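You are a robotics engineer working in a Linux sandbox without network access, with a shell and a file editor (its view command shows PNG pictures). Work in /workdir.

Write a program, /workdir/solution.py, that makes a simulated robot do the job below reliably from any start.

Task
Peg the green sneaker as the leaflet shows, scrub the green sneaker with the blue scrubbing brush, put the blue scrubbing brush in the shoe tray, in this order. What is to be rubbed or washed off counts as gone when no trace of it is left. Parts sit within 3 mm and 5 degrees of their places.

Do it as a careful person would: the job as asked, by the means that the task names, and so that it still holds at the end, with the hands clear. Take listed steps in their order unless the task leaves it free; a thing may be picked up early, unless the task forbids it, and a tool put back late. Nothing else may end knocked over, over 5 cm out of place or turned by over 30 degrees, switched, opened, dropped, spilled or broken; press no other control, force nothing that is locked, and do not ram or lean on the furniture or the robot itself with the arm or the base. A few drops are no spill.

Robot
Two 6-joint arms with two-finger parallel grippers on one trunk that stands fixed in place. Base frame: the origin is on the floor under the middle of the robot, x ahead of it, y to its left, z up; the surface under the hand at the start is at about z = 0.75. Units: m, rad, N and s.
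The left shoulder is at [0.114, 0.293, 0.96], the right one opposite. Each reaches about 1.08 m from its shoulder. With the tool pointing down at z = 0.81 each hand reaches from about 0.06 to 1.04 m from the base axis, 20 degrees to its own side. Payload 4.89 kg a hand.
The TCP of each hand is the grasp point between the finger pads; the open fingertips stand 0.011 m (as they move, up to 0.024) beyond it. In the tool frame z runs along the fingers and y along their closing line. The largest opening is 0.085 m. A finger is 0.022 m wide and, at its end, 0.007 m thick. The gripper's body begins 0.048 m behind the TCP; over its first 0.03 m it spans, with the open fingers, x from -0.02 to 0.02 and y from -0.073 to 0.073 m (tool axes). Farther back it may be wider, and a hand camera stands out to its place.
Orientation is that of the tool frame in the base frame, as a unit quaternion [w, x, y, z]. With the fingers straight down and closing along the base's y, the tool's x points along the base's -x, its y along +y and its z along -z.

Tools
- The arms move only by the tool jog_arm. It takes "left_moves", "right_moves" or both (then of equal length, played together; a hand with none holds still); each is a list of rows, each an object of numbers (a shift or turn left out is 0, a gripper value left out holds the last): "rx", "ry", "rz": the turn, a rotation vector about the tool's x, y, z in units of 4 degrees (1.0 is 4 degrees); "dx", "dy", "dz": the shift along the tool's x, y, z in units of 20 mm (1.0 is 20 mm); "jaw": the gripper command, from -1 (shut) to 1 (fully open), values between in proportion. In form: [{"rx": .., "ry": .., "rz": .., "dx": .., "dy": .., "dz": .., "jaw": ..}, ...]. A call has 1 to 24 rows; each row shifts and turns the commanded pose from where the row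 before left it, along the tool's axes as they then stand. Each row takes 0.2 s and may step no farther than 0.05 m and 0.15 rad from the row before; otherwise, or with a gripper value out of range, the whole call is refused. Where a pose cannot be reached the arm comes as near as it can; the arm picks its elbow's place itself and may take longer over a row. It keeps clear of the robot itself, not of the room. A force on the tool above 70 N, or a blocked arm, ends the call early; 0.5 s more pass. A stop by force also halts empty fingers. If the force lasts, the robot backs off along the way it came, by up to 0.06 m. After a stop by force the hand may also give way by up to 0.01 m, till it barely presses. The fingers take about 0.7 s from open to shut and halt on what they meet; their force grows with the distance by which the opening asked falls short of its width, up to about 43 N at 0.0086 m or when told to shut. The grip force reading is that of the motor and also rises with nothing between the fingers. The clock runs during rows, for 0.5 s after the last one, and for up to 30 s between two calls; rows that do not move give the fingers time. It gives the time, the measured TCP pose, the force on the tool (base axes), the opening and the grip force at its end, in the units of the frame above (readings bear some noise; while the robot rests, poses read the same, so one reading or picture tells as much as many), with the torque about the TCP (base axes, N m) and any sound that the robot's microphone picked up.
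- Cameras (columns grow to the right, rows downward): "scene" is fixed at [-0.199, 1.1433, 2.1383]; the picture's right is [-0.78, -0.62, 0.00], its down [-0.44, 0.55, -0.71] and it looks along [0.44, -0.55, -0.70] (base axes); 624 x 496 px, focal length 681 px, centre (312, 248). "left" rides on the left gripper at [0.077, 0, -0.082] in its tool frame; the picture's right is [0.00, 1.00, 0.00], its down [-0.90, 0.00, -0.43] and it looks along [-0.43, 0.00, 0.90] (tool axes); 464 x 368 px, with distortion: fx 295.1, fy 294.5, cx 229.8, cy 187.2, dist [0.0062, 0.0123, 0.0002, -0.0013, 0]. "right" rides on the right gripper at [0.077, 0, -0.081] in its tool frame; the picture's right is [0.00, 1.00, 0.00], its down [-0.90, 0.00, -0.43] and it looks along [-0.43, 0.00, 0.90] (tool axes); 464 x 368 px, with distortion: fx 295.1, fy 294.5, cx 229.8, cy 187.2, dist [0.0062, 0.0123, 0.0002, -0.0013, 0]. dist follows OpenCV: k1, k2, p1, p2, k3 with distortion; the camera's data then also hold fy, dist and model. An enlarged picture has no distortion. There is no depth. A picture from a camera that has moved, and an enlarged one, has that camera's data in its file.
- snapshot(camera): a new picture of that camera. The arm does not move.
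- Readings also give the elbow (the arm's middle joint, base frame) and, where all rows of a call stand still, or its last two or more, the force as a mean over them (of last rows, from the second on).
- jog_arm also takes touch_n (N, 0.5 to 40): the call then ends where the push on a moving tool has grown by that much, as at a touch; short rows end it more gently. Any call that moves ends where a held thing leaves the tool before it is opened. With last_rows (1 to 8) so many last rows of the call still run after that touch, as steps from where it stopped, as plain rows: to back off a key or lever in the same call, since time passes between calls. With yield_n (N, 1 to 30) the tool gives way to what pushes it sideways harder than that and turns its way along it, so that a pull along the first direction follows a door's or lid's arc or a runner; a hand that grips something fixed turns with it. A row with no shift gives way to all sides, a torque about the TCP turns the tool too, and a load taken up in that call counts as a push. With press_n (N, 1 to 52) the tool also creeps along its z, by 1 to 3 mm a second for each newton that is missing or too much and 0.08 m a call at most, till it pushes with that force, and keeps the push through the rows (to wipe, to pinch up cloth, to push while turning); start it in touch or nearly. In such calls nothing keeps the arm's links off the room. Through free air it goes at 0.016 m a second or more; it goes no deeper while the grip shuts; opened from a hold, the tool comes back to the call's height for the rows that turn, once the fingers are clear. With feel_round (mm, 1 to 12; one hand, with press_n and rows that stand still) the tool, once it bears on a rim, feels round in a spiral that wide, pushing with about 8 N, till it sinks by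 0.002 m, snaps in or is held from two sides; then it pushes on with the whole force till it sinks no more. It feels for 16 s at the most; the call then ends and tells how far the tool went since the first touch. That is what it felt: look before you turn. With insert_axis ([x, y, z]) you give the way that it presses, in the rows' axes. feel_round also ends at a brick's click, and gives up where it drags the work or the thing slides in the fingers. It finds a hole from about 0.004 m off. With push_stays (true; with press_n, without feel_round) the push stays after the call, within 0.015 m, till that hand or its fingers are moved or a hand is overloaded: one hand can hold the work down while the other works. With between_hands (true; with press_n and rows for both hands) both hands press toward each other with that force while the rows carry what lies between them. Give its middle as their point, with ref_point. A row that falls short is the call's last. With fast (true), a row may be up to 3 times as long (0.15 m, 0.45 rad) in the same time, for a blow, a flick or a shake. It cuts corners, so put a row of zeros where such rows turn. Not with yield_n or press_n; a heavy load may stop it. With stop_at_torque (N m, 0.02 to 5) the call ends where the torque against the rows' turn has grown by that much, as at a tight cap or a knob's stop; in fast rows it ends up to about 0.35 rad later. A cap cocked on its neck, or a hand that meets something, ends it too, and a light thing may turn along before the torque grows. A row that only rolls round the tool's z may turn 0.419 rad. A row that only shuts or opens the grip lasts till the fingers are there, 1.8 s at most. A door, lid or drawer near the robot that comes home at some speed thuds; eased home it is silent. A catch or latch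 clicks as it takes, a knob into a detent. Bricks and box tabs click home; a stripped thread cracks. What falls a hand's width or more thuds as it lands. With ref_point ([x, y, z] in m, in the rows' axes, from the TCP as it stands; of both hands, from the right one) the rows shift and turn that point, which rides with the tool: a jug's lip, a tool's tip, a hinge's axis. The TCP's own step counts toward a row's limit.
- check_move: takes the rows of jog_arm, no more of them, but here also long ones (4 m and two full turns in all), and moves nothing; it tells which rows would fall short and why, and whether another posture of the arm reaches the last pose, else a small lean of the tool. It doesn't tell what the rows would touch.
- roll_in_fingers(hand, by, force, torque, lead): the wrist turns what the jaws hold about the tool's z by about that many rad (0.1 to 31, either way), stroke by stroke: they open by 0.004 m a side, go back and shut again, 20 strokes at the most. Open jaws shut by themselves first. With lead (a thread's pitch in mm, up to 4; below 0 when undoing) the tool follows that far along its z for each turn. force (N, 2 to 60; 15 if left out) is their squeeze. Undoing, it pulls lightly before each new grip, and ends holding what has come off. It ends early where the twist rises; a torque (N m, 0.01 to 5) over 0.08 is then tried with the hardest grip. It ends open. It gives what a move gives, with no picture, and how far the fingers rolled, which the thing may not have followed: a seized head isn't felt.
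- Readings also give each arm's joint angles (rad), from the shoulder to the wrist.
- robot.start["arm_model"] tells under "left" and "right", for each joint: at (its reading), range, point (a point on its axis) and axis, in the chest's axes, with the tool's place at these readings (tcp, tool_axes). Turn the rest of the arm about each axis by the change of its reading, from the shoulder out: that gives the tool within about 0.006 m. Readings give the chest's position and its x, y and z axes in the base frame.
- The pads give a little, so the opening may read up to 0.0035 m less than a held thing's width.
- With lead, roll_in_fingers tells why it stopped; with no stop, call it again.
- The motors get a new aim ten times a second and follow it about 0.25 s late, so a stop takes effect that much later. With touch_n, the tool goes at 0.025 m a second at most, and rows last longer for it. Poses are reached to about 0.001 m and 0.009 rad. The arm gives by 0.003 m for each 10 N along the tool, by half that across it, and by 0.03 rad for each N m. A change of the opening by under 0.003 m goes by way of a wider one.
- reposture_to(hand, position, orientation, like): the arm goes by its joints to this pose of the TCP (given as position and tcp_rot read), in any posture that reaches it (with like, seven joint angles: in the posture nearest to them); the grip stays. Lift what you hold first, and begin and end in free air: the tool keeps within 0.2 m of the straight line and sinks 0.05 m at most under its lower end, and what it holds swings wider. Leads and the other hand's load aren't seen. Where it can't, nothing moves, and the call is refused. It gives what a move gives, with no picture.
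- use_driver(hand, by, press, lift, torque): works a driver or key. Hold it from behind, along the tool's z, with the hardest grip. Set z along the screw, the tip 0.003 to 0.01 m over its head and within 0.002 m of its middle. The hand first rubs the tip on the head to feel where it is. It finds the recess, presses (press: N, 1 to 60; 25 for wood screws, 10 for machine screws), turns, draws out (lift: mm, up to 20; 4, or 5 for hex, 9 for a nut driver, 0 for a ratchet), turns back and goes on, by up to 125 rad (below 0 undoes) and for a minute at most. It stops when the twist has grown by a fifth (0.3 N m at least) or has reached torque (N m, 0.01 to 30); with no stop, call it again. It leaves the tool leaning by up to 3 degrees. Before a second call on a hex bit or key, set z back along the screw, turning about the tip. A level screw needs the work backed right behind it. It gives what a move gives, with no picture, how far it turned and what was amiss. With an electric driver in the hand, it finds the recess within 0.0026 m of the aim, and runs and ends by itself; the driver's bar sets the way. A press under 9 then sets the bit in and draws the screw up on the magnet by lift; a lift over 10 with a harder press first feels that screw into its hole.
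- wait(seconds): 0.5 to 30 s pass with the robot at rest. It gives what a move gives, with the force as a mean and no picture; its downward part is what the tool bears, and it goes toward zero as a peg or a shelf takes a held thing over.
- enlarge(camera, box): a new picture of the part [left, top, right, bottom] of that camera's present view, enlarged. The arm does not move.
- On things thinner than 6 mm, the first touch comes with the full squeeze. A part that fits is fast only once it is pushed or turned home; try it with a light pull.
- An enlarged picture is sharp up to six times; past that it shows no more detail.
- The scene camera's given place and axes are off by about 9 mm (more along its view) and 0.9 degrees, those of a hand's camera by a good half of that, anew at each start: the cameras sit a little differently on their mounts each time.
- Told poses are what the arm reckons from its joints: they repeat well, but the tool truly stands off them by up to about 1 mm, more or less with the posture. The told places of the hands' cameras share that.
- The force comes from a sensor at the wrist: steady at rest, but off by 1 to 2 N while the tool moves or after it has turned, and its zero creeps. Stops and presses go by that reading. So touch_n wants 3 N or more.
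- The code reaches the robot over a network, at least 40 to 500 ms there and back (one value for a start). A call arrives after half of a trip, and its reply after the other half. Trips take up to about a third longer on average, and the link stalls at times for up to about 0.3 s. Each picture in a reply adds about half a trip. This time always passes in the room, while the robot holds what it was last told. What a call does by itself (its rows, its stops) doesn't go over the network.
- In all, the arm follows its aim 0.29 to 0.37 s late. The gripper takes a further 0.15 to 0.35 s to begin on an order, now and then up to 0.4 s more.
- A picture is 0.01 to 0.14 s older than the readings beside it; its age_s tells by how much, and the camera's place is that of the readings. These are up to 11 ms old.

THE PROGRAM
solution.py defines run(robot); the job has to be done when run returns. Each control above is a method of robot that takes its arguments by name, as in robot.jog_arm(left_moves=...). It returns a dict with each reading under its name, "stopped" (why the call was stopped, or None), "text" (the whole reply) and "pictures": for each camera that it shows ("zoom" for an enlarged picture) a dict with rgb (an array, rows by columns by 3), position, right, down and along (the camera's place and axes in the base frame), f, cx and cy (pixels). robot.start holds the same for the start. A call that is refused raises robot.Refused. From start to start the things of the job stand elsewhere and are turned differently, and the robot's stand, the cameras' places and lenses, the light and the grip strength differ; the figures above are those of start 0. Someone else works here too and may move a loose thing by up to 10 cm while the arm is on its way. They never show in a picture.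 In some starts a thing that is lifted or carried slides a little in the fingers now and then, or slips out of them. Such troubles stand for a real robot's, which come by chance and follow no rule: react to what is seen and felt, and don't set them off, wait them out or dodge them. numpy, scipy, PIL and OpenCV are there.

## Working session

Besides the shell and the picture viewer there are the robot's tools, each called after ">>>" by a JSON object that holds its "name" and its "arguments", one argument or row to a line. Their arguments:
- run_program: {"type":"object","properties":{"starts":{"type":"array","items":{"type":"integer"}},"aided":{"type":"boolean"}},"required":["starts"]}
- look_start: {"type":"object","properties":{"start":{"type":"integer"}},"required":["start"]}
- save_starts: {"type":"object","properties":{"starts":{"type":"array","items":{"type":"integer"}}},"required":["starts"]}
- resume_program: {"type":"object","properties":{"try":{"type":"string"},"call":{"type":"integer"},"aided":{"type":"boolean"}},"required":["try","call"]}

Start 0 reads:
t: 0.0
left_position: [0.4799, 0.4532, 1.1511]
left_tcp_rot: [0.0, 0.0, 1.0, 0.0]
left_contact_force: [0.0, 0.0, 0.0]
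left_moment: [0.0, 0.0, 0.0]
left_finger_gap: 0.0851
left_grip_force: 0.0
left_joint angles: [-0.403, -0.218, 0.0, 1.742, 1.524, 1.571, -0.403]
left_elbow: [-0.0221, 0.378, 1.3749]
right_position: [0.4717, -0.0506, 1.1253]
right_tcp_rot: [0.0, 0.0, 1.0, 0.0]
right_contact_force: [0.0, 0.0, 0.0]
right_moment: [0.0, 0.0, 0.0]
right_finger_gap: 0.0851
right_grip_force: 0.1
right_joint angles: [0.487, 0.106, 0.0, 1.504, 1.611, 1.571, 0.487]
right_elbow: [0.096, -0.393, 1.3831]
chest position: [0.0001, 0.0001, 0.96]
chest axes: [[1.0, 0.0, 0.0], [0.0, 1.0, 0.0], [0.0, 0.0, 1.0]]
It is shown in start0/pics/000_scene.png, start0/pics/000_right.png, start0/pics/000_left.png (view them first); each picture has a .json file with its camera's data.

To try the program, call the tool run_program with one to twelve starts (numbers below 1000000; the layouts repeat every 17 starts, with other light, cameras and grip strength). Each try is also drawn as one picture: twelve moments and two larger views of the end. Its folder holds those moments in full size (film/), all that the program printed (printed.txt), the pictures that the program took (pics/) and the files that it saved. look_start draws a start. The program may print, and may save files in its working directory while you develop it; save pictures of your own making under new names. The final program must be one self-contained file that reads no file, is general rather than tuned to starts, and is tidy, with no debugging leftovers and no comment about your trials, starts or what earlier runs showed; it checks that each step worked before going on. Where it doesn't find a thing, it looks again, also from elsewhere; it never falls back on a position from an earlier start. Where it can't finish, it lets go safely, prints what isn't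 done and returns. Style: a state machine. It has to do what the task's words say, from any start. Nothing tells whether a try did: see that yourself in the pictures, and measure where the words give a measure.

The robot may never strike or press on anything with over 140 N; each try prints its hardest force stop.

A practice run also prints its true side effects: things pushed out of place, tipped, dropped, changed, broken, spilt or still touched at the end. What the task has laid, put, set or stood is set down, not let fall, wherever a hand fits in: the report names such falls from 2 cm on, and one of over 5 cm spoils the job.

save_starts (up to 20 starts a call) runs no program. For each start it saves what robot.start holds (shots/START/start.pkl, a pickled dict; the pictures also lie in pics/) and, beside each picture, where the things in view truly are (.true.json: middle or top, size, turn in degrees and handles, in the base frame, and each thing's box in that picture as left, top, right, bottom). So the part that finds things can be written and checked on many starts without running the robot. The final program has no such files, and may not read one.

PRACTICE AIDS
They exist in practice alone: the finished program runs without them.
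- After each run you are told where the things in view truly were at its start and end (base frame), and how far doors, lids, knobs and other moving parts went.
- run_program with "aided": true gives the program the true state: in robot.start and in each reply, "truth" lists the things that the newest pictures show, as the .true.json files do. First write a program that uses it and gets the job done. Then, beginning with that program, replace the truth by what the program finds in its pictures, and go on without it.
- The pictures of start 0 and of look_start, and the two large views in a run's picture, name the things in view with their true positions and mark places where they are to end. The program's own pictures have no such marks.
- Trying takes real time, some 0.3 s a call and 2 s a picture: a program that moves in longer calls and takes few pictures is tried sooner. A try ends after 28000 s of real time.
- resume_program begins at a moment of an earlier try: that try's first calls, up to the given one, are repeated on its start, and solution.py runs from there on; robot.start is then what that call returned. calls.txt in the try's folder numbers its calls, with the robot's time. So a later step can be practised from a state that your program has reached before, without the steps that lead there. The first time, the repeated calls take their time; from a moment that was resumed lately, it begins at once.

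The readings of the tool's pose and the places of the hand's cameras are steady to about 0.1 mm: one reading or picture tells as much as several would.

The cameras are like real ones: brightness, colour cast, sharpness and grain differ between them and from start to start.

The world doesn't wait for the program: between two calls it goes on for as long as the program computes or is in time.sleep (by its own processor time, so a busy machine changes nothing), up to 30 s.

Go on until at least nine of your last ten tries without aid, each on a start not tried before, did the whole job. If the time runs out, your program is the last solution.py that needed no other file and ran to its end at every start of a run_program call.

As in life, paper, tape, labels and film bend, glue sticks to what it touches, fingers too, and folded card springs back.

```bash
cd /workdir; ls -laR . | head -50; cat start0/pics/*.json; nproc; free -g; python3 -c "import cv2, scipy, numpy; print(cv2.__version__, scipy.__version__, numpy.__version__)"; pip list 2>/dev/null
```

```text
.:
total 16
drwxr-xr-x  4 agent agent 4096 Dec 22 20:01 .
drwxr-xr-x 22 root  root  4096 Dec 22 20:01 ..
drwxr-xr-x  2 agent agent 4096 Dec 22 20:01 pics
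drwxr-xr-x  3 agent agent 4096 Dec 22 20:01 start0

./pics:
total 8
drwxr-xr-x 2 agent agent 4096 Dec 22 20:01 .
drwxr-xr-x 4 agent agent 4096 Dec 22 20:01 ..

./start0:
total 12
drwxr-xr-x 3 agent agent 4096 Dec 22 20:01 .
drwxr-xr-x 4 agent agent 4096 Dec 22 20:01 ..
drwxr-xr-x 2 agent agent 4096 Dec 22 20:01 pics

./start0/pics:
total 1104
drwxr-xr-x 2 agent agent   4096 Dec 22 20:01 .
drwxr-xr-x 3 agent agent   4096 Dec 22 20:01 ..
-rw-r--r-- 1 agent agent    272 Jan  1  1970 000_left.json
-rw-r--r-- 1 agent agent 235101 Jan  1  1970 000_left.png
-rw-r--r-- 1 agent agent    275 Jan  1  1970 000_right.json
-rw-r--r-- 1 agent agent 269497 Jan  1  1970 000_right.png
-rw-r--r-- 1 agent agent    199 Jan  1  1970 000_scene.json
-rw-r--r-- 1 agent agent 598438 Jan  1  1970 000_scene.png
{"position": [0.4031, 0.4531, 1.2336], "right": [-0.0009, 1.0, -0.0007], "down": [0.903, 0.0011, 0.4296], "along": [0.4296, -0.0002, -0.903], "f": 295.1, "cx": 229.8, "cy": 187.2, "fy": 294.5, "dist": [0.0062, 0.0123, 0.0002, -0.0013, 0], "model": "radial", "age_s": 0.04}{"position": [0.3951, -0.051, 1.2067], "right": [-0.0001, 1.0, -0.0006], "down": [0.9024, 0.0004, 0.4308], "along": [0.4308, -0.0005, -0.9024], "f": 295.1, "cx": 229.8, "cy": 187.2, "fy": 294.5, "dist": [0.0062, 0.0123, 0.0002, -0.0013, 0], "model": "radial", "age_s": 0.022}{"position": [-0.199, 1.1433, 2.1383], "right": [-0.7809, -0.6247, 0.0], "down": [-0.4403, 0.5504, -0.7094], "along": [0.4431, -0.5539, -0.7048], "f": 681.4, "cx": 312.0, "cy": 248.0, "age_s": 0.046}2
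               total        used        free      shared  buff/cache   available
Mem:               3           0           3           0           0           3
Swap:              0           0           0
4.12.0 1.16.1 2.3.5
```

View /workdir/start0/pics/000_scene.png

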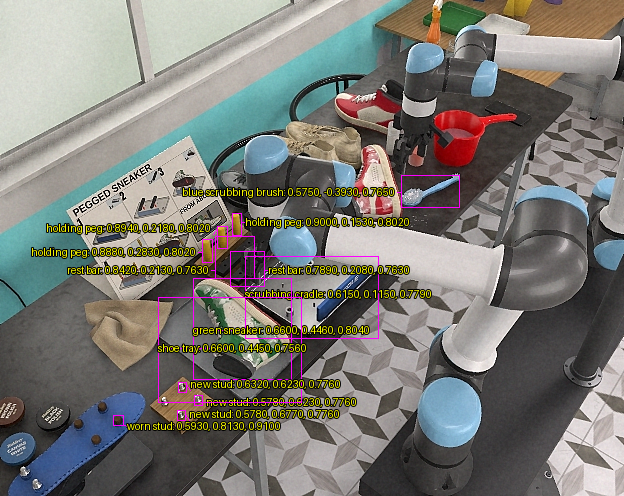

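View /workdir/start0/pics/000_right.png

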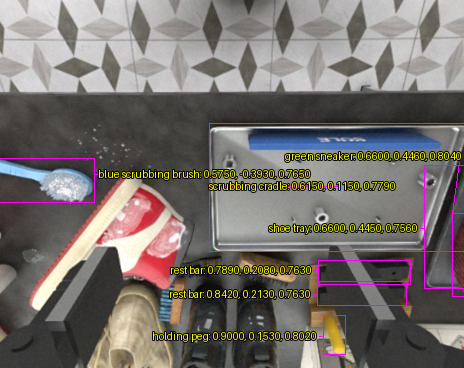

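View /workdir/start0/pics/000_left.png

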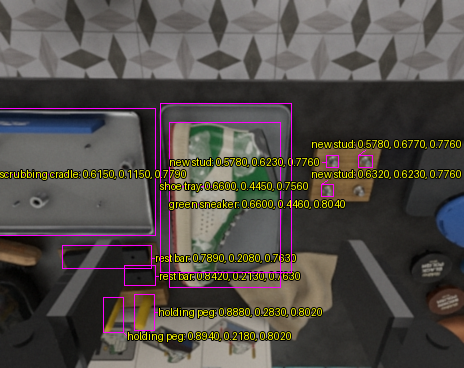

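>>> {"name": "save_starts", "arguments": {
  "starts": [0,1,2,3,4,5,6,7,8,9,10,11,12,13,14,15,16]
}}

```text
shots/0: start.pkl, pics/000_scene.true.json, pics/000_right.true.json, pics/000_left.true.json
shots/1: start.pkl, pics/000_scene.true.json, pics/000_right.true.json, pics/000_left.true.json
shots/2: start.pkl, pics/000_scene.true.json, pics/000_right.true.json, pics/000_left.true.json
shots/3: start.pkl, pics/000_scene.true.json, pics/000_right.true.json, pics/000_left.true.json
shots/4: start.pkl, pics/000_scene.true.json, pics/000_right.true.json, pics/000_left.true.json
shots/5: start.pkl, pics/000_scene.true.json, pics/000_right.true.json, pics/000_left.true.json
shots/6: start.pkl, pics/000_scene.true.json, pics/000_right.true.json, pics/000_left.true.json
shots/7: start.pkl, pics/000_scene.true.json, pics/000_right.true.json, pics/000_left.true.json
shots/8: start.pkl, pics/000_scene.true.json, pics/000_right.true.json, pics/000_left.true.json
shots/9: start.pkl, pics/000_scene.true.json, pics/000_right.true.json, pics/000_left.true.json
shots/10: start.pkl, pics/000_scene.true.json, pics/000_right.true.json, pics/000_left.true.json
shots/11: start.pkl, pics/000_scene.true.json, pics/000_right.true.json, pics/000_left.true.json
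shots/12: start.pkl, pics/000_scene.true.json, pics/000_right.true.json, pics/000_left.true.json
shots/13: start.pkl, pics/000_scene.true.json, pics/000_right.true.json, pics/000_left.true.json
shots/14: start.pkl, pics/000_scene.true.json, pics/000_right.true.json, pics/000_left.true.json
shots/15: start.pkl, pics/000_scene.true.json, pics/000_right.true.json, pics/000_left.true.json
shots/16: start.pkl, pics/000_scene.true.json, pics/000_right.true.json, pics/000_left.true.json
```

>>> {"name": "look_start", "arguments": {
  "start": 1
}}

```text
t: 0.0
left_position: [0.5165, 0.5846, 1.1237]
left_tcp_rot: [0.0, 0.0, 1.0, 0.0]
left_contact_force: [0.0, 0.0, 0.0]
left_moment: [0.0, 0.0, 0.0]
left_finger_gap: 0.0852
left_grip_force: 0.0
left_joint angles: [-0.627, -0.059, 0.0, 1.677, 1.618, 1.571, -0.627]
left_elbow: [0.0442, 0.3999, 1.3841]
right_position: [0.5594, 0.0322, 1.0755]
right_tcp_rot: [0.0, 0.0, 1.0, 0.0]
right_contact_force: [0.0, 0.0, 0.0]
right_moment: [0.0, 0.0, 0.0]
right_finger_gap: 0.0852
right_grip_force: 0.0
right_joint angles: [0.536, 0.41, 0.0, 1.243, 1.653, 1.571, 0.536]
right_elbow: [0.2021, -0.3269, 1.3501]
chest position: [-0.0001, 0.0002, 0.9601]
chest axes: [[1.0, 0.0, 0.0], [0.0, 1.0, 0.0], [0.0, 0.0, 1.0]]
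pictures: runs/002_start1/pics/000_scene.png, runs/002_start1/pics/000_right.png, runs/002_start1/pics/000_left.png
```

```bash
cd /workdir; ls shots/0 shots/0/pics; cat shots/0/pics/000_scene.true.json; echo; python3 -c "
import pickle
d=pickle.load(open('shots/0/start.pkl','rb'))
for k,v in d.items():
    if k=='pictures':
        for c,p in v.items(): print(c,{a:(b if a!='rgb' else b.shape) for a,b in p.items()})
    else: print(k,v)
"
```

```text
shots/0:
pics
start.pkl

shots/0/pics:
000_left.json
000_left.png
000_left.true.json
000_right.json
000_right.png
000_right.true.json
000_scene.json
000_scene.png
000_scene.true.json
{"time_s": 0.0, "things": [{"name": "scrubbing cradle", "centre": [0.615, 0.115, 0.779], "size": [0.39, 0.23, 0.058], "yaw": -90.0, "tilt": 0, "foot_top_z": [0.75, 0.808], "box": [245, 256, 378, 338]}, {"name": "rest bar", "centre": [0.789, 0.208, 0.763], "size": [0.03, 0.166, 0.018], "yaw": 5.0, "tilt": 0, "foot_top_z": [0.754, 0.772], "box": [230, 251, 264, 286]}, {"name": "rest bar", "centre": [0.842, 0.213, 0.763], "size": [0.03, 0.166, 0.018], "yaw": 5.0, "tilt": 0, "foot_top_z": [0.754, 0.772], "box": [215, 236, 254, 278]}, {"name": "holding peg", "centre": [0.888, 0.283, 0.802], "size": [0.022, 0.022, 0.089], "yaw": -85.0, "tilt": 0, "foot_top_z": [0.758, 0.847], "box": [202, 239, 212, 262]}, {"name": "holding peg", "centre": [0.894, 0.218, 0.802], "size": [0.022, 0.022, 0.089], "yaw": -85.0, "tilt": 0, "foot_top_z": [0.758, 0.847], "box": [217, 226, 227, 248]}, {"name": "holding peg", "centre": [0.9, 0.153, 0.802], "size": [0.022, 0.022, 0.089], "yaw": -85.0, "tilt": 0, "foot_top_z": [0.758, 0.847], "box": [232, 213, 241, 235]}, {"name": "green sneaker", "centre": [0.66, 0.446, 0.804], "size": [0.297, 0.108, 0.162], "yaw": 0.0, "tilt":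 89, "foot_top_z": [0.734, 0.873], "box": [193, 278, 291, 379]}, {"name": "blue scrubbing brush", "centre": [0.575, -0.393, 0.765], "size": [0.235, 0.049, 0.03], "yaw": -106.0, "tilt": 0, "foot_top_z": [0.75, 0.78], "box": [401, 175, 459, 207]}, {"name": "new stud", "centre": [0.578, 0.623, 0.776], "size": [0.018, 0.018, 0.026], "yaw": -90.0, "tilt": 0, "foot_top_z": [0.763, 0.789], "box": [194, 395, 202, 405]}, {"name": "shoe tray", "centre": [0.66, 0.445, 0.756], "size": [0.21, 0.34, 0.012], "yaw": -90.0, "tilt": 0, "foot_top_z": [0.75, 0.762], "box": [158, 297, 301, 402]}, {"name": "new stud", "centre": [0.632, 0.623, 0.776], "size": [0.018, 0.018, 0.026], "yaw": -90.0, "tilt": 0, "foot_top_z": [0.763, 0.789], "box": [178, 382, 186, 392]}, {"name": "worn stud", "centre": [0.593, 0.813, 0.91], "size": [0.018, 0.018, 0.017], "yaw": -90.0, "tilt": 0, "foot_top_z": [0.902, 0.918], "box": [113, 415, 123, 425]}, {"name": "new stud", "centre": [0.578, 0.677, 0.776], "size": [0.018, 0.018, 0.026], "yaw": -90.0, "tilt": 0, "foot_top_z": [0.763, 0.789], "box": [177, 410, 185, 420]}]}
stopped None
text t: 0.0
left_position: [0.4799, 0.4532, 1.1511]
left_tcp_rot: [0.0, 0.0, 1.0, 0.0]
left_contact_force: [0.0, 0.0, 0.0]
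left_moment: [0.0, 0.0, 0.0]
left_finger_gap: 0.0851
left_grip_force: 0.0
left_joint angles: [-0.403, -0.218, 0.0, 1.742, 1.524, 1.571, -0.403]
left_elbow: [-0.0221, 0.378, 1.3749]
right_position: [0.4717, -0.0506, 1.1253]
right_tcp_rot: [0.0, 0.0, 1.0, 0.0]
right_contact_force: [0.0, 0.0, 0.0]
right_moment: [0.0, 0.0, 0.0]
right_finger_gap: 0.0851
right_grip_force: 0.1
right_joint angles: [0.487, 0.106, 0.0, 1.504, 1.611, 1.571, 0.487]
right_elbow: [0.096, -0.393, 1.3831]
chest position: [0.0001, 0.0001, 0.96]
chest axes: [[1.0, 0.0, 0.0], [0.0, 1.0, 0.0], [0.0, 0.0, 1.0]]
t 0.0
left_position [0.4799, 0.4532, 1.1511]
left_tcp_rot [0.0, 0.0, 1.0, 0.0]
left_contact_force [0.0, 0.0, 0.0]
left_moment [0.0, 0.0, 0.0]
left_finger_gap 0.0851
left_grip_force 0.0
left_joint angles [-0.403, -0.218, 0.0, 1.742, 1.524, 1.571, -0.403]
left_elbow [-0.0221, 0.378, 1.3749]
right_position [0.4717, -0.0506, 1.1253]
right_tcp_rot [0.0, 0.0, 1.0, 0.0]
right_contact_force [0.0, 0.0, 0.0]
right_moment [0.0, 0.0, 0.0]
right_finger_gap 0.0851
right_grip_force 0.1
right_joint angles [0.487, 0.106, 0.0, 1.504, 1.611, 1.571, 0.487]
right_elbow [0.096, -0.393, 1.3831]
chest position [0.0001, 0.0001, 0.96]
chest axes [[1.0, 0.0, 0.0], [0.0, 1.0, 0.0], [0.0, 0.0, 1.0]]
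scene {'position': array([-0.199 ,  1.1433,  2.1383]), 'right': array([-0.7809, -0.6247,  0.    ]), 'down': array([-0.4403,  0.5504, -0.7094]), 'along': array([ 0.4431, -0.5539, -0.7048]), 'f': 681.4, 'cx': 312.0, 'cy': 248.0, 'age_s': 0.046, 'rgb': (496, 624, 3)}
right {'position': array([ 0.3951, -0.051 ,  1.2067]), 'right': array([-1.e-04,  1.e+00, -6.e-04]), 'down': array([9.024e-01, 4.000e-04, 4.308e-01]), 'along': array([ 4.308e-01, -5.000e-04, -9.024e-01]), 'f': 295.1, 'cx': 229.8, 'cy': 187.2, 'fy': 294.5, 'dist': array([ 0.0062,  0.0123,  0.0002, -0.0013,  0.    ]), 'model': 'radial', 'age_s': 0.022, 'rgb': (368, 464, 3)}
left {'position': array([0.4031, 0.4531, 1.2336]), 'right': array([-9.e-04,  1.e+00, -7.e-04]), 'down': array([0.903 , 0.0011, 0.4296]), 'along': array([ 4.296e-01, -2.000e-04, -9.030e-01]), 'f': 295.1, 'cx': 229.8, 'cy': 187.2, 'fy': 294.5, 'dist': array([ 0.0062,  0.0123,  0.0002, -0.0013,  0.    ]), 'model': 'radial', 'age_s': 0.04, 'rgb': (368, 464, 3)}
arm_model {'left': {'at': [-0.40247, -0.21817, 0.0, 1.74236, 1.52367, 1.57097, -0.4023], 'range': [[-2.96706, 2.96706], [-1.65806, 1.95477], [0.0, 0.0], [0.03491, 2.86234], [-1.15192, 4.76475], [-2.96706, 2.96706], [-3.05433, 3.05433]], 'point': [[0.06, 0.42, 0.0], [0.1141, 0.293, 0.0], [0.1141, 0.293, 0.0], [-0.0219, 0.3775, 0.4149], [0.3384, 0.5309, 0.4332], [0.3881, 0.4141, 0.4332], [0.4801, 0.4532, 0.3332]], 'axis': [[0.0, 0.0, -1.0], [-0.3917, 0.9201, 0.0], [0.0, 0.0, 0.0], [-0.3917, 0.9201, 0.0], [0.3917, -0.9201, 0.0], [0.9201, 0.3917, -0.0005], [0.0005, 0.0001, 1.0]], 'slides': [False, False, False, False, False, False, False], 'tcp': [0.48, 0.4532, 0.1911], 'tool_axes': [[-1.0, -0.0001, 0.0005], [-0.0001, 1.0, -0.0001], [-0.0005, -0.0001, -1.0]]}, 'right': {'at': [0.48677, 0.10559,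 0.0, 1.505, 1.61146, 1.57097, 0.48695], 'range': [[-2.96706, 2.96706], [-1.65806, 1.95477], [0.0, 0.0], [0.03491, 2.86234], [-1.15192, 4.76475], [-2.96706, 2.96706], [-3.05433, 3.05433]], 'point': [[0.06, -0.42, 0.0], [-0.0045, -0.298, 0.0], [-0.0045, -0.298, 0.0], [0.0963, -0.3929, 0.4226], [0.4425, -0.2097, 0.407], [0.3831, -0.0974, 0.407], [0.4716, -0.0506, 0.3071]], 'axis': [[0.0, 0.0, 1.0], [-0.4677, 0.8839, 0.0], [0.0, 0.0, 0.0], [-0.4677, 0.8839, 0.0], [0.4677, -0.8839, 0.0], [-0.8839, -0.4677, -0.0009], [0.0008, 0.0003, -1.0]], 'slides': [False, False, False, False, False, False, False], 'tcp': [0.4717, -0.0506, 0.1651], 'tool_axes': [[-1.0, 0.0002, -0.0008], [0.0002, 1.0, 0.0003], [0.0008, 0.0003, -1.0]]}}
```

View /workdir/shots/0/pics/000_scene.png

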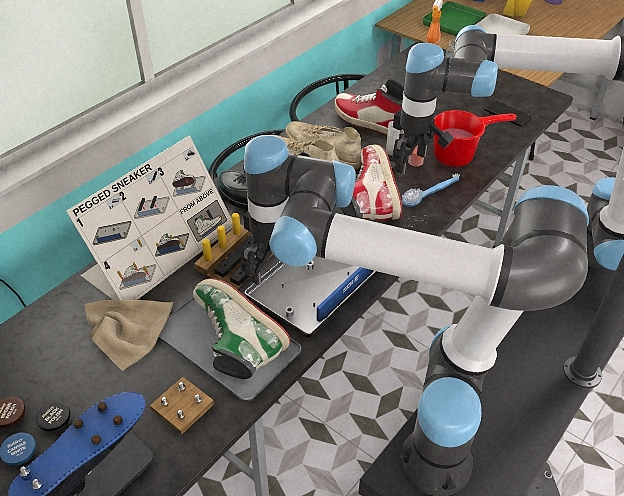

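View /workdir/runs/002_start1/pics/000_scene.png

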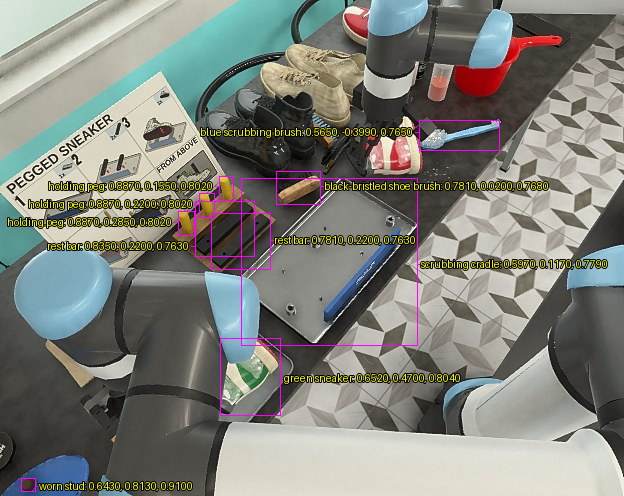

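```bash
cd /workdir; python3 -c "
import json,glob,pickle
for s in range(17):
    T={}
    for c in ['scene','left','right']:
        for t in json.load(open(f'shots/{s}/pics/000_{c}.true.json'))['things']:
            T[(t['name'],tuple(t['centre']))]=t
    d=pickle.load(open(f'shots/{s}/start.pkl','rb'))
    print('---',s,d['left_position'],d['right_position'],d['pictures']['scene']['position'],d['pictures']['scene']['f'],d['pictures']['left']['f'],d['pictures']['right']['f'], d['chest position'])
    for k,t in sorted(T.items()):
        if 'stud' in k[0]: continue
        print('  ',t['name'],t['centre'],t['size'],t['yaw'],t['tilt'],t['foot_top_z'], {a:b for a,b in t.items() if a not in ('name','centre','size','yaw','tilt','foot_top_z','box')})
"
python3 -c "
from PIL import Image
for g,ss in enumerate([range(0,6),range(6,12),range(12,17)]):
    M=Image.new('RGB',(624*3,496*2))
    for i,s in enumerate(ss):
        M.paste(Image.open(f'shots/{s}/pics/000_scene.png'),((i%3)*624,(i//3)*496))
    M.save(f'pics/m{g}.png')
"
```

```text
--- 0 [0.4799, 0.4532, 1.1511] [0.4717, -0.0506, 1.1253] [-0.199   1.1433  2.1383] 681.4 295.1 295.1 [0.0001, 0.0001, 0.96]
   blue scrubbing brush [0.575, -0.393, 0.765] [0.235, 0.049, 0.03] -106.0 0 [0.75, 0.78] {}
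   green sneaker [0.66, 0.446, 0.804] [0.297, 0.108, 0.162] 0.0 89 [0.734, 0.873] {}
   holding peg [0.888, 0.283, 0.802] [0.022, 0.022, 0.089] -85.0 0 [0.758, 0.847] {}
   holding peg [0.894, 0.218, 0.802] [0.022, 0.022, 0.089] -85.0 0 [0.758, 0.847] {}
   holding peg [0.9, 0.153, 0.802] [0.022, 0.022, 0.089] -85.0 0 [0.758, 0.847] {}
   rest bar [0.789, 0.208, 0.763] [0.03, 0.166, 0.018] 5.0 0 [0.754, 0.772] {}
   rest bar [0.842, 0.213, 0.763] [0.03, 0.166, 0.018] 5.0 0 [0.754, 0.772] {}
   scrubbing cradle [0.615, 0.115, 0.779] [0.39, 0.23, 0.058] -90.0 0 [0.75, 0.808] {}
   shoe tray [0.66, 0.445, 0.756] [0.21, 0.34, 0.012] -90.0 0 [0.75, 0.762] {}
--- 1 [0.5165, 0.5846, 1.1237] [0.5594, 0.0322, 1.0755] [0.2293 0.5947 1.7883] 510.4 295.1 295.1 [-0.0001, 0.0002, 0.9601]
   black-bristled shoe brush [0.781, 0.02, 0.768] [0.112, 0.036, 0.042] -108.0 90 [0.75, 0.786] {}
   blue scrubbing brush [0.565, -0.399, 0.765] [0.235, 0.049, 0.03] -123.0 0 [0.75, 0.78] {}
   green sneaker [0.652, 0.47, 0.804] [0.297, 0.108, 0.162] 0.0 89 [0.734, 0.873] {}
   holding peg [0.887, 0.155, 0.802] [0.022, 0.022, 0.089] -90.0 0 [0.758, 0.847] {}
   holding peg [0.887, 0.22, 0.802] [0.022, 0.022, 0.089] -90.0 0 [0.758, 0.847] {}
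   holding peg [0.887, 0.285, 0.802] [0.022, 0.022, 0.089] -90.0 0 [0.758, 0.847] {}
   rest bar [0.781, 0.22, 0.763] [0.03, 0.166, 0.018] 0.0 0 [0.754, 0.772] {}
   rest bar [0.835, 0.22, 0.763] [0.03, 0.166, 0.018] 0.0 0 [0.754, 0.772] {}
   scrubbing cradle [0.597, 0.117, 0.779] [0.39, 0.23, 0.058] -90.0 0 [0.75, 0.808] {}
--- 2 [0.5706, 0.3807, 1.129] [0.4663, -0.0884, 1.1819] [ 0.1188 -0.9079  1.4832] 532.3 295.1 295.1 [-0.0001, 0.0, 0.9601]
   blue scrubbing brush [0.609, -0.554, 0.765] [0.235, 0.049, 0.03] -101.0 0 [0.75, 0.78] {}
   green sneaker [0.71, 0.296, 0.804] [0.297, 0.108, 0.162] 0.0 89 [0.734, 0.873] {}
   holding peg [0.937, 0.005, 0.802] [0.022, 0.022, 0.089] -90.0 0 [0.758, 0.847] {}
   holding peg [0.937, 0.07, 0.802] [0.022, 0.022, 0.089] -90.0 0 [0.758, 0.847] {}
   holding peg [0.937, 0.135, 0.802] [0.022, 0.022, 0.089] -90.0 0 [0.758, 0.847] {}
   rest bar [0.831, 0.07, 0.763] [0.03, 0.166, 0.018] 0.0 0 [0.754, 0.772] {}
   rest bar [0.885, 0.07, 0.763] [0.03, 0.166, 0.018] 0.0 0 [0.754, 0.772] {}
   scrubbing cradle [0.656, -0.026, 0.779] [0.39, 0.23, 0.058] -92.0 0 [0.75, 0.808] {}
   shoe tray [0.71, 0.295, 0.756] [0.21, 0.34, 0.012] -90.0 0 [0.75, 0.762] {}
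--- 3 [0.4712, 0.4289, 1.1597] [0.5588, 0.0327, 1.0916] [0.4214 0.9847 1.9758] 669.1 295.1 295.1 [0.0, 0.0001, 0.96]
   black-bristled shoe brush [0.831, 0.02, 0.768] [0.112, 0.036, 0.042] -108.0 90 [0.75, 0.786] {}
   blue scrubbing brush [0.565, -0.317, 0.765] [0.235, 0.049, 0.03] 89.0 0 [0.75, 0.78] {}
   green sneaker [0.708, 0.464, 0.804] [0.297, 0.108, 0.162] 2.0 89 [0.734, 0.873] {}
   holding peg [0.937, 0.155, 0.802] [0.022, 0.022, 0.089] -90.0 0 [0.758, 0.847] {}
   holding peg [0.937, 0.22, 0.802] [0.022, 0.022, 0.089] -90.0 0 [0.758, 0.847] {}
   holding peg [0.937, 0.285, 0.802] [0.022, 0.022, 0.089] -90.0 0 [0.758, 0.847] {}
   rest bar [0.831, 0.22, 0.763] [0.03, 0.166, 0.018] 0.0 0 [0.754, 0.772] {}
   rest bar [0.885, 0.22, 0.763] [0.03, 0.166, 0.018] 0.0 0 [0.754, 0.772] {}
   scrubbing cradle [0.66, 0.119, 0.779] [0.39, 0.23, 0.058] -90.0 0 [0.75, 0.808] {}
--- 4 [0.5697, 0.48, 1.1149] [0.4624, -0.1021, 1.16] [0.0286 0.1747 2.2578] 681.4 295.1 295.1 [-0.0, 0.0, 0.9603]
   blue scrubbing brush [0.523, -0.496, 0.765] [0.235, 0.049, 0.03] -111.0 0 [0.75, 0.78] {}
   green sneaker [0.593, 0.353, 0.804] [0.297, 0.108, 0.162] 2.0 89 [0.734, 0.873] {}
   holding peg [0.835, 0.118, 0.802] [0.022, 0.022, 0.089] -90.0 0 [0.758, 0.847] {}
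   holding peg [0.835, 0.183, 0.802] [0.022, 0.022, 0.089] -90.0 0 [0.758, 0.847] {}
   holding peg [0.836, 0.053, 0.802] [0.022, 0.022, 0.089] -90.0 0 [0.758, 0.847] {}
   rest bar [0.729, 0.118, 0.763] [0.03, 0.166, 0.018] 0.0 0 [0.754, 0.772] {}
   rest bar [0.783, 0.118, 0.763] [0.03, 0.166, 0.018] 0.0 0 [0.754, 0.772] {}
   rugby boot [0.569, 0.792, 0.859] [0.312, 0.1, 0.094] -90.0 0 [0.811, 0.907] {}
   scrubbing cradle [0.565, 0.015, 0.779] [0.39, 0.23, 0.058] -90.0 0 [0.75, 0.808] {}
   shoe tray [0.593, 0.352, 0.756] [0.21, 0.34, 0.012] -88.0 0 [0.75, 0.762] {}
--- 5 [0.5765, 0.4555, 1.1405] [0.4721, -0.0349, 1.1096] [ 0.0187 -1.1268  1.7489] 681.4 295.1 295.1 [-0.0001, -0.0, 0.9601]
   black-bristled shoe brush [0.731, -0.081, 0.768] [0.112, 0.036, 0.042] -108.0 90 [0.75, 0.786] {}
   blue scrubbing brush [0.515, -0.5, 0.765] [0.235, 0.049, 0.03] -109.0 0 [0.75, 0.78] {}
   green sneaker [0.61, 0.346, 0.804] [0.297, 0.108, 0.162] 0.0 89 [0.734, 0.873] {}
   holding peg [0.837, 0.188, 0.802] [0.022, 0.022, 0.089] -86.0 0 [0.758, 0.847] {}
   holding peg [0.842, 0.123, 0.802] [0.022, 0.022, 0.089] -86.0 0 [0.758, 0.847] {}
   holding peg [0.846, 0.058, 0.802] [0.022, 0.022, 0.089] -86.0 0 [0.758, 0.847] {}
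   rest bar [0.736, 0.116, 0.763] [0.03, 0.166, 0.018] 4.0 0 [0.754, 0.772] {}
   rest bar [0.79, 0.12, 0.763] [0.03, 0.166, 0.018] 4.0 0 [0.754, 0.772] {}
   rugby boot [0.57, 0.792, 0.859] [0.312, 0.1, 0.094] -90.0 0 [0.811, 0.907] {}
   scrubbing cradle [0.565, 0.015, 0.779] [0.39, 0.23, 0.058] -90.0 0 [0.75, 0.808] {}
   shoe tray [0.61, 0.345, 0.756] [0.21, 0.34, 0.012] -90.0 0 [0.75, 0.762] {}
--- 6 [0.5161, 0.3471, 1.1337] [0.4684, -0.0753, 1.1808] [-0.0815  1.1439  2.1076] 681.4 295.1 295.1 [0.0001, -0.0001, 0.96]
   blue scrubbing brush [0.559, -0.533, 0.765] [0.235, 0.049, 0.03] -105.0 0 [0.75, 0.78] {}
   green sneaker [0.648, 0.303, 0.804] [0.297, 0.108, 0.162] -2.0 89 [0.734, 0.873] {}
   holding peg [0.873, 0.135, 0.802] [0.022, 0.022, 0.089] -86.0 0 [0.758, 0.847] {}
   holding peg [0.877, 0.07, 0.802] [0.022, 0.022, 0.089] -86.0 0 [0.758, 0.847] {}
   holding peg [0.881, 0.005, 0.802] [0.022, 0.022, 0.089] -86.0 0 [0.758, 0.847] {}
   rest bar [0.771, 0.063, 0.763] [0.03, 0.166, 0.018] 4.0 0 [0.754, 0.772] {}
   rest bar [0.825, 0.067, 0.763] [0.03, 0.166, 0.018] 4.0 0 [0.754, 0.772] {}
   scrubbing cradle [0.615, -0.035, 0.779] [0.39, 0.23, 0.058] -90.0 0 [0.75, 0.808] {}
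   shoe tray [0.648, 0.302, 0.756] [0.21, 0.34, 0.012] -92.0 0 [0.75, 0.762] {}
--- 7 [0.4589, 0.3233, 1.1729] [0.5586, -0.0448, 1.0838] [0.47   0.8342 1.5583] 471.3 295.1 295.1 [-0.0001, 0.0001, 0.9601]
   black detail brush [0.795, -0.224, 0.76] [0.172, 0.011, 0.023] -85.0 0 [0.749, 0.772] {}
   black-bristled shoe brush [0.781, -0.031, 0.768] [0.112, 0.036, 0.042] -108.0 90 [0.75, 0.786] {}
   blue scrubbing brush [0.584, -0.448, 0.765] [0.235, 0.049, 0.03] -110.0 0 [0.75, 0.78] {}
   brass wire brush [0.772, -0.201, 0.76] [0.172, 0.012, 0.023] -83.0 0 [0.749, 0.772] {}
   green sneaker [0.66, 0.396, 0.804] [0.297, 0.108, 0.162] 0.0 89 [0.734, 0.873] {}
   holding peg [0.891, 0.167, 0.802] [0.022, 0.022, 0.089] -90.0 0 [0.758, 0.847] {}
   holding peg [0.891, 0.232, 0.802] [0.022, 0.022, 0.089] -90.0 0 [0.758, 0.847] {}
   holding peg [0.892, 0.102, 0.802] [0.022, 0.022, 0.089] -90.0 0 [0.758, 0.847] {}
   rest bar [0.785, 0.166, 0.763] [0.03, 0.166, 0.018] 0.0 0 [0.754, 0.772] {}
   rest bar [0.839, 0.166, 0.763] [0.03, 0.166, 0.018] 0.0 0 [0.754, 0.772] {}
   right red sneaker [0.735, -0.297, 0.801] [0.306, 0.112, 0.167] -41.0 89 [0.729, 0.873] {}
   scrubbing cradle [0.615, 0.065, 0.779] [0.39, 0.23, 0.058] -90.0 0 [0.75, 0.808] {}
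--- 8 [0.5218, 0.527, 1.1287] [0.4735, -0.0354, 1.1733] [ 0.2651 -0.8065  1.5816] 518.2 295.1 295.1 [0.0001, -0.0001, 0.9601]
   blue scrubbing brush [0.589, -0.453, 0.765] [0.235, 0.049, 0.03] -111.0 0 [0.75, 0.78] {}
   green sneaker [0.66, 0.396, 0.804] [0.297, 0.108, 0.162] 0.0 89 [0.734, 0.873] {}
   holding peg [0.887, 0.105, 0.802] [0.022, 0.022, 0.089] -90.0 0 [0.758, 0.847] {}
   holding peg [0.887, 0.17, 0.802] [0.022, 0.022, 0.089] -90.0 0 [0.758, 0.847] {}
   holding peg [0.887, 0.235, 0.802] [0.022, 0.022, 0.089] -90.0 0 [0.758, 0.847] {}
   rest bar [0.781, 0.17, 0.763] [0.03, 0.166, 0.018] 0.0 0 [0.754, 0.772] {}
   rest bar [0.835, 0.17, 0.763] [0.03, 0.166, 0.018] 0.0 0 [0.754, 0.772] {}
   scrubbing cradle [0.615, 0.065, 0.779] [0.39, 0.23, 0.058] -90.0 0 [0.75, 0.808] {}
--- 9 [0.4439, 0.5078, 1.1584] [0.4731, 0.0344, 1.1503] [0.0467 1.2281 1.6672] 681.4 295.1 295.1 [-0.0001, -0.0, 0.96]
   blue scrubbing brush [0.539, -0.353, 0.765] [0.235, 0.049, 0.03] -111.0 0 [0.75, 0.78] {}
   green sneaker [0.593, 0.52, 0.804] [0.297, 0.108, 0.162] -1.0 89 [0.734, 0.873] {}
   holding peg [0.847, 0.271, 0.802] [0.022, 0.022, 0.089] -89.0 0 [0.758, 0.847] {}
   holding peg [0.847, 0.336, 0.802] [0.022, 0.022, 0.089] -89.0 0 [0.758, 0.847] {}
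   holding peg [0.848, 0.206, 0.802] [0.022, 0.022, 0.089] -89.0 0 [0.758, 0.847] {}
   rest bar [0.727, 0.246, 0.763] [0.03, 0.166, 0.018] -176.0 0 [0.754, 0.772] {}
   rest bar [0.795, 0.27, 0.763] [0.03, 0.166, 0.018] 1.0 0 [0.754, 0.772] {}
   scrubbing cradle [0.551, 0.167, 0.779] [0.39, 0.23, 0.058] -90.0 0 [0.75, 0.808] {}
   shoe tray [0.593, 0.519, 0.756] [0.21, 0.34, 0.012] -91.0 0 [0.75, 0.762] {}
--- 10 [0.51, 0.4185, 1.1286] [0.5463, -0.1237, 1.1037] [ 0.1739 -0.8092  1.5523] 572.1 295.1 295.1 [-0.0002, -0.0001, 0.9598]
   blue scrubbing brush [0.615, -0.48, 0.765] [0.235, 0.049, 0.03] -100.0 0 [0.75, 0.78] {}
   green sneaker [0.71, 0.346, 0.804] [0.297, 0.108, 0.162] 0.0 89 [0.734, 0.873] {}
   holding peg [0.936, 0.059, 0.802] [0.022, 0.022, 0.089] -90.0 0 [0.758, 0.847] {}
   holding peg [0.936, 0.124, 0.802] [0.022, 0.022, 0.089] -90.0 0 [0.758, 0.847] {}
   holding peg [0.936, 0.189, 0.802] [0.022, 0.022, 0.089] -90.0 0 [0.758, 0.847] {}
   rest bar [0.83, 0.124, 0.763] [0.03, 0.166, 0.018] 0.0 0 [0.754, 0.772] {}
   rest bar [0.884, 0.124, 0.763] [0.03, 0.166, 0.018] 0.0 0 [0.754, 0.772] {}
   scrubbing cradle [0.665, 0.015, 0.779] [0.39, 0.23, 0.058] -90.0 0 [0.75, 0.808] {}
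   shoe tray [0.71, 0.345, 0.756] [0.21, 0.34, 0.012] -90.0 0 [0.75, 0.762] {}Traceback (most recent call last):
  File "<string>", line 7, in <module>
    T[(t['name'],tuple(t['centre']))]=t
                       ~^^^^^^^^^^
KeyError: 'centre'
```

View /workdir/pics/m0.png

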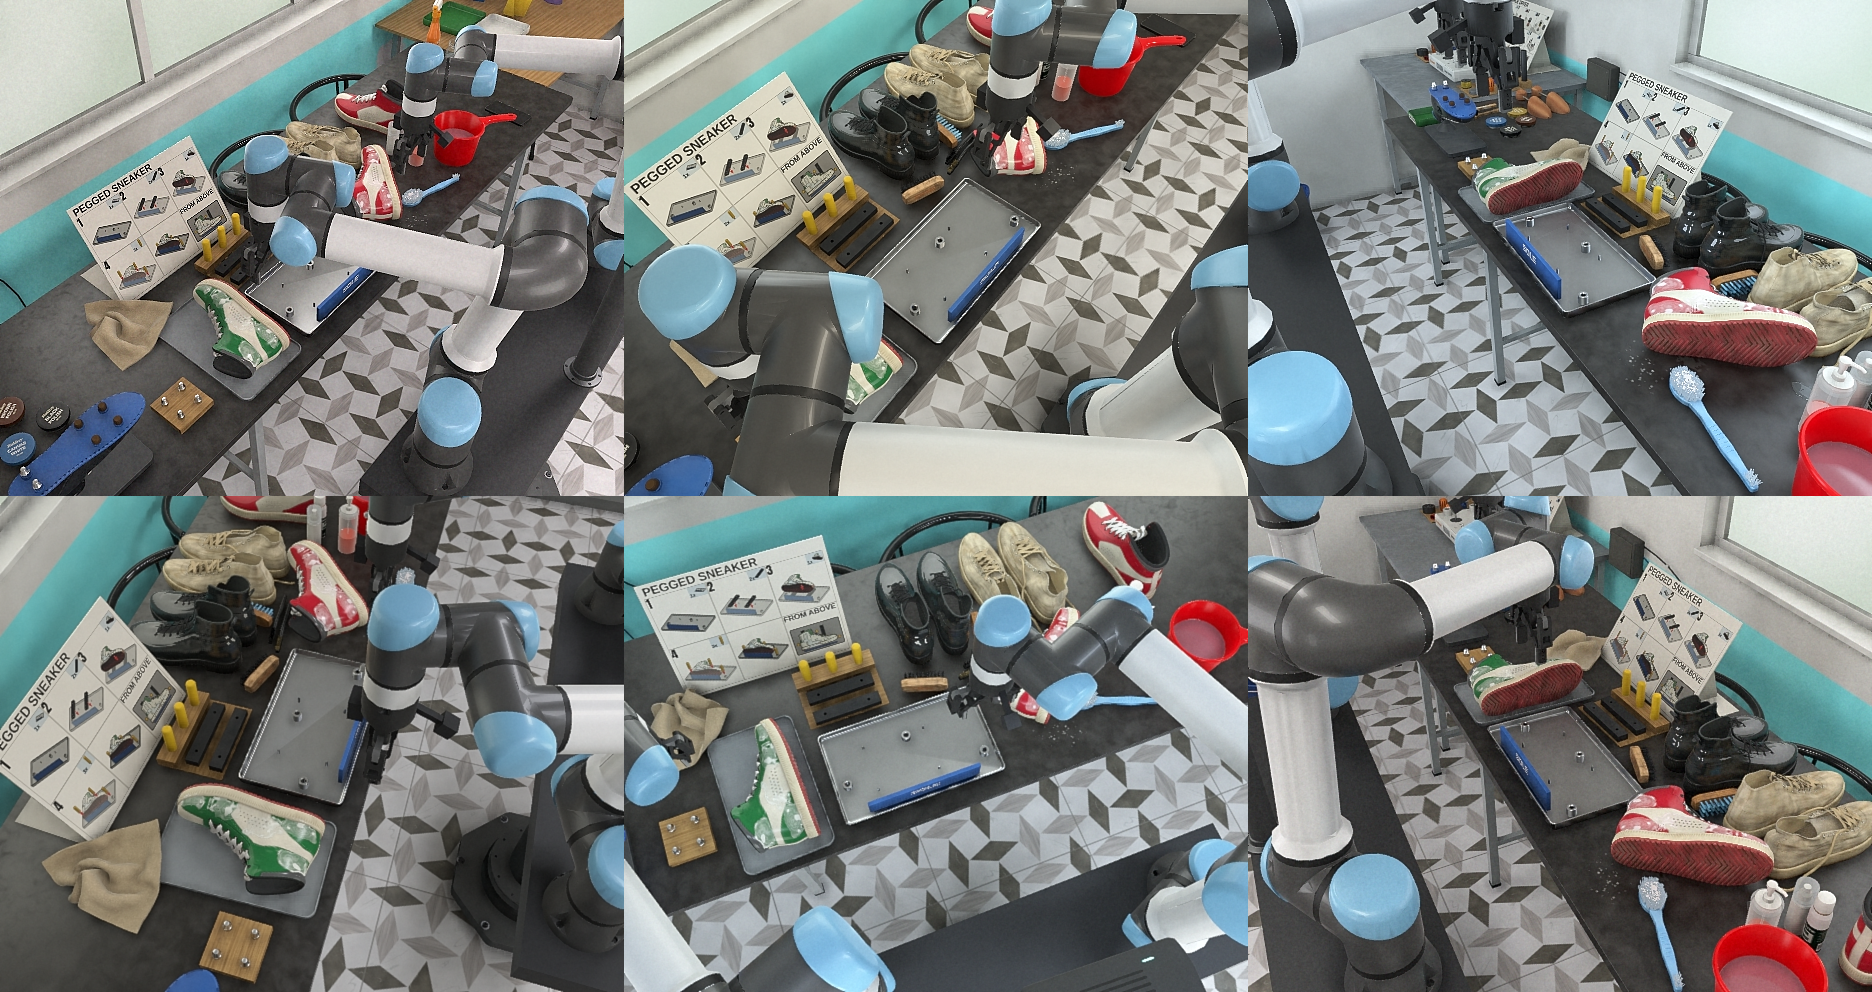

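```bash
cd /workdir; python3 -c "
import json,glob,pickle
for s in range(11,17):
    T={}
    for c in ['scene','left','right']:
        for t in json.load(open(f'shots/{s}/pics/000_{c}.true.json'))['things']:
            if 'centre' not in t: print(t); continue
            T[(t['name'],tuple(t['centre']))]=t
    d=pickle.load(open(f'shots/{s}/start.pkl','rb'))
    print('---',s,d['left_position'],d['right_position'],d['pictures']['scene']['position'],d['pictures']['scene']['f'],d['pictures']['left']['f'],d['pictures']['right']['f'], d['chest position'])
    for k,t in sorted(T.items()):
        if 'stud' in k[0]: continue
        print('  ',t['name'],t['centre'],t['size'],t['yaw'],t['tilt'],t['foot_top_z'], {a:b for a,b in t.items() if a not in ('name','centre','size','yaw','tilt','foot_top_z','box')})
"

```

```text
{'name': 'shoe tray', 'top': [0.651, 0.402, 0.754], 'size': [0.204, 0.334], 'yaw': 90.0}
{'name': 'shoe tray', 'top': [0.651, 0.402, 0.754], 'size': [0.204, 0.334], 'yaw': 90.0}
{'name': 'shoe tray', 'top': [0.651, 0.402, 0.754], 'size': [0.204, 0.334], 'yaw': 90.0}
--- 11 [0.4998, 0.434, 1.0997] [0.5595, -0.0226, 1.0951] [ 0.2403 -0.8113  1.5018] 526.7 295.1 295.1 [-0.0001, 0.0001, 0.9601]
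   black-bristled shoe brush [0.781, -0.031, 0.768] [0.112, 0.036, 0.042] -108.0 90 [0.75, 0.786] {}
   blue scrubbing brush [0.594, -0.424, 0.765] [0.235, 0.049, 0.03] -86.0 0 [0.75, 0.78] {}
   green sneaker [0.652, 0.401, 0.804] [0.297, 0.108, 0.162] 180.0 89 [0.734, 0.873] {}
   holding peg [0.871, 0.102, 0.802] [0.022, 0.022, 0.089] -93.0 0 [0.758, 0.847] {}
   holding peg [0.875, 0.167, 0.802] [0.022, 0.022, 0.089] -93.0 0 [0.758, 0.847] {}
   holding peg [0.878, 0.231, 0.802] [0.022, 0.022, 0.089] -93.0 0 [0.758, 0.847] {}
   rest bar [0.769, 0.173, 0.763] [0.03, 0.166, 0.018] -3.0 0 [0.754, 0.772] {}
   rest bar [0.823, 0.17, 0.763] [0.03, 0.166, 0.018] -3.0 0 [0.754, 0.772] {}
   scrubbing cradle [0.588, 0.075, 0.779] [0.39, 0.23, 0.058] -90.0 0 [0.75, 0.808] {}
   shoe tray [0.651, 0.402, 0.756] [0.21, 0.34, 0.012] 90.0 0 [0.75, 0.762] {}
--- 12 [0.4853, 0.4471, 1.1059] [0.4726, 0.0402, 1.13] [-0.0543 -1.0071  2.3199] 681.4 295.1 295.1 [0.0001, 0.0, 0.9601]
   black-bristled shoe brush [0.731, 0.019, 0.768] [0.112, 0.036, 0.042] -108.0 90 [0.75, 0.786] {}
   blue scrubbing brush [0.537, -0.401, 0.765] [0.235, 0.049, 0.03] -108.0 0 [0.75, 0.78] {}
   green sneaker [0.604, 0.448, 0.804] [0.297, 0.108, 0.162] 2.0 89 [0.734, 0.873] {}
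   holding peg [0.837, 0.155, 0.802] [0.022, 0.022, 0.089] -90.0 0 [0.758, 0.847] {}
   holding peg [0.837, 0.22, 0.802] [0.022, 0.022, 0.089] -90.0 0 [0.758, 0.847] {}
   holding peg [0.837, 0.285, 0.802] [0.022, 0.022, 0.089] -90.0 0 [0.758, 0.847] {}
   rest bar [0.731, 0.22, 0.763] [0.03, 0.166, 0.018] 0.0 0 [0.754, 0.772] {}
   rest bar [0.785, 0.22, 0.763] [0.03, 0.166, 0.018] 0.0 0 [0.754, 0.772] {}
   scrubbing cradle [0.557, 0.119, 0.779] [0.39, 0.23, 0.058] -88.0 0 [0.75, 0.808] {}
   shoe tray [0.604, 0.447, 0.756] [0.21, 0.34, 0.012] -88.0 0 [0.75, 0.762] {}
--- 13 [0.5605, 0.4482, 1.1689] [0.5487, -0.1135, 1.0814] [0.4932 0.8641 1.4599] 455.6 295.1 295.1 [-0.0002, -0.0, 0.9599]
   black-bristled shoe brush [0.781, -0.081, 0.768] [0.112, 0.036, 0.042] -108.0 90 [0.75, 0.786] {}
   blue scrubbing brush [0.573, -0.48, 0.765] [0.235, 0.049, 0.03] -109.0 0 [0.75, 0.78] {}
   brass wire brush [0.772, -0.251, 0.76] [0.172, 0.012, 0.023] -83.0 0 [0.749, 0.772] {}
   green sneaker [0.652, 0.368, 0.804] [0.297, 0.108, 0.162] 1.0 89 [0.734, 0.873] {}
   holding peg [0.88, 0.051, 0.802] [0.022, 0.022, 0.089] -93.0 0 [0.758, 0.847] {}
   holding peg [0.883, 0.116, 0.802] [0.022, 0.022, 0.089] -93.0 0 [0.758, 0.847] {}
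   holding peg [0.886, 0.181, 0.802] [0.022, 0.022, 0.089] -93.0 0 [0.758, 0.847] {}
   rest bar [0.777, 0.12, 0.763] [0.03, 0.166, 0.018] -3.0 0 [0.754, 0.772] {}
   rest bar [0.831, 0.118, 0.763] [0.03, 0.166, 0.018] -3.0 0 [0.754, 0.772] {}
   right red sneaker [0.735, -0.347, 0.801] [0.306, 0.112, 0.167] -41.0 89 [0.729, 0.873] {}
   scrubbing cradle [0.615, 0.015, 0.779] [0.39, 0.23, 0.058] -90.0 0 [0.75, 0.808] {}
--- 14 [0.6528, 0.4207, 1.1095] [0.4729, -0.0406, 1.1654] [ 0.2191 -0.9003  1.5058] 479.2 295.1 295.1 [-0.0, -0.0, 0.9599]Traceback (most recent call last):
  File "<string>", line 13, in <module>
    print('  ',t['name'],t['centre'],t['size'],t['yaw'],t['tilt'],t['foot_top_z'], {a:b for a,b in t.items() if a not in ('name','centre','size','yaw','tilt','foot_top_z','box')})
                                     ~^^^^^^^^
KeyError: 'size'
```

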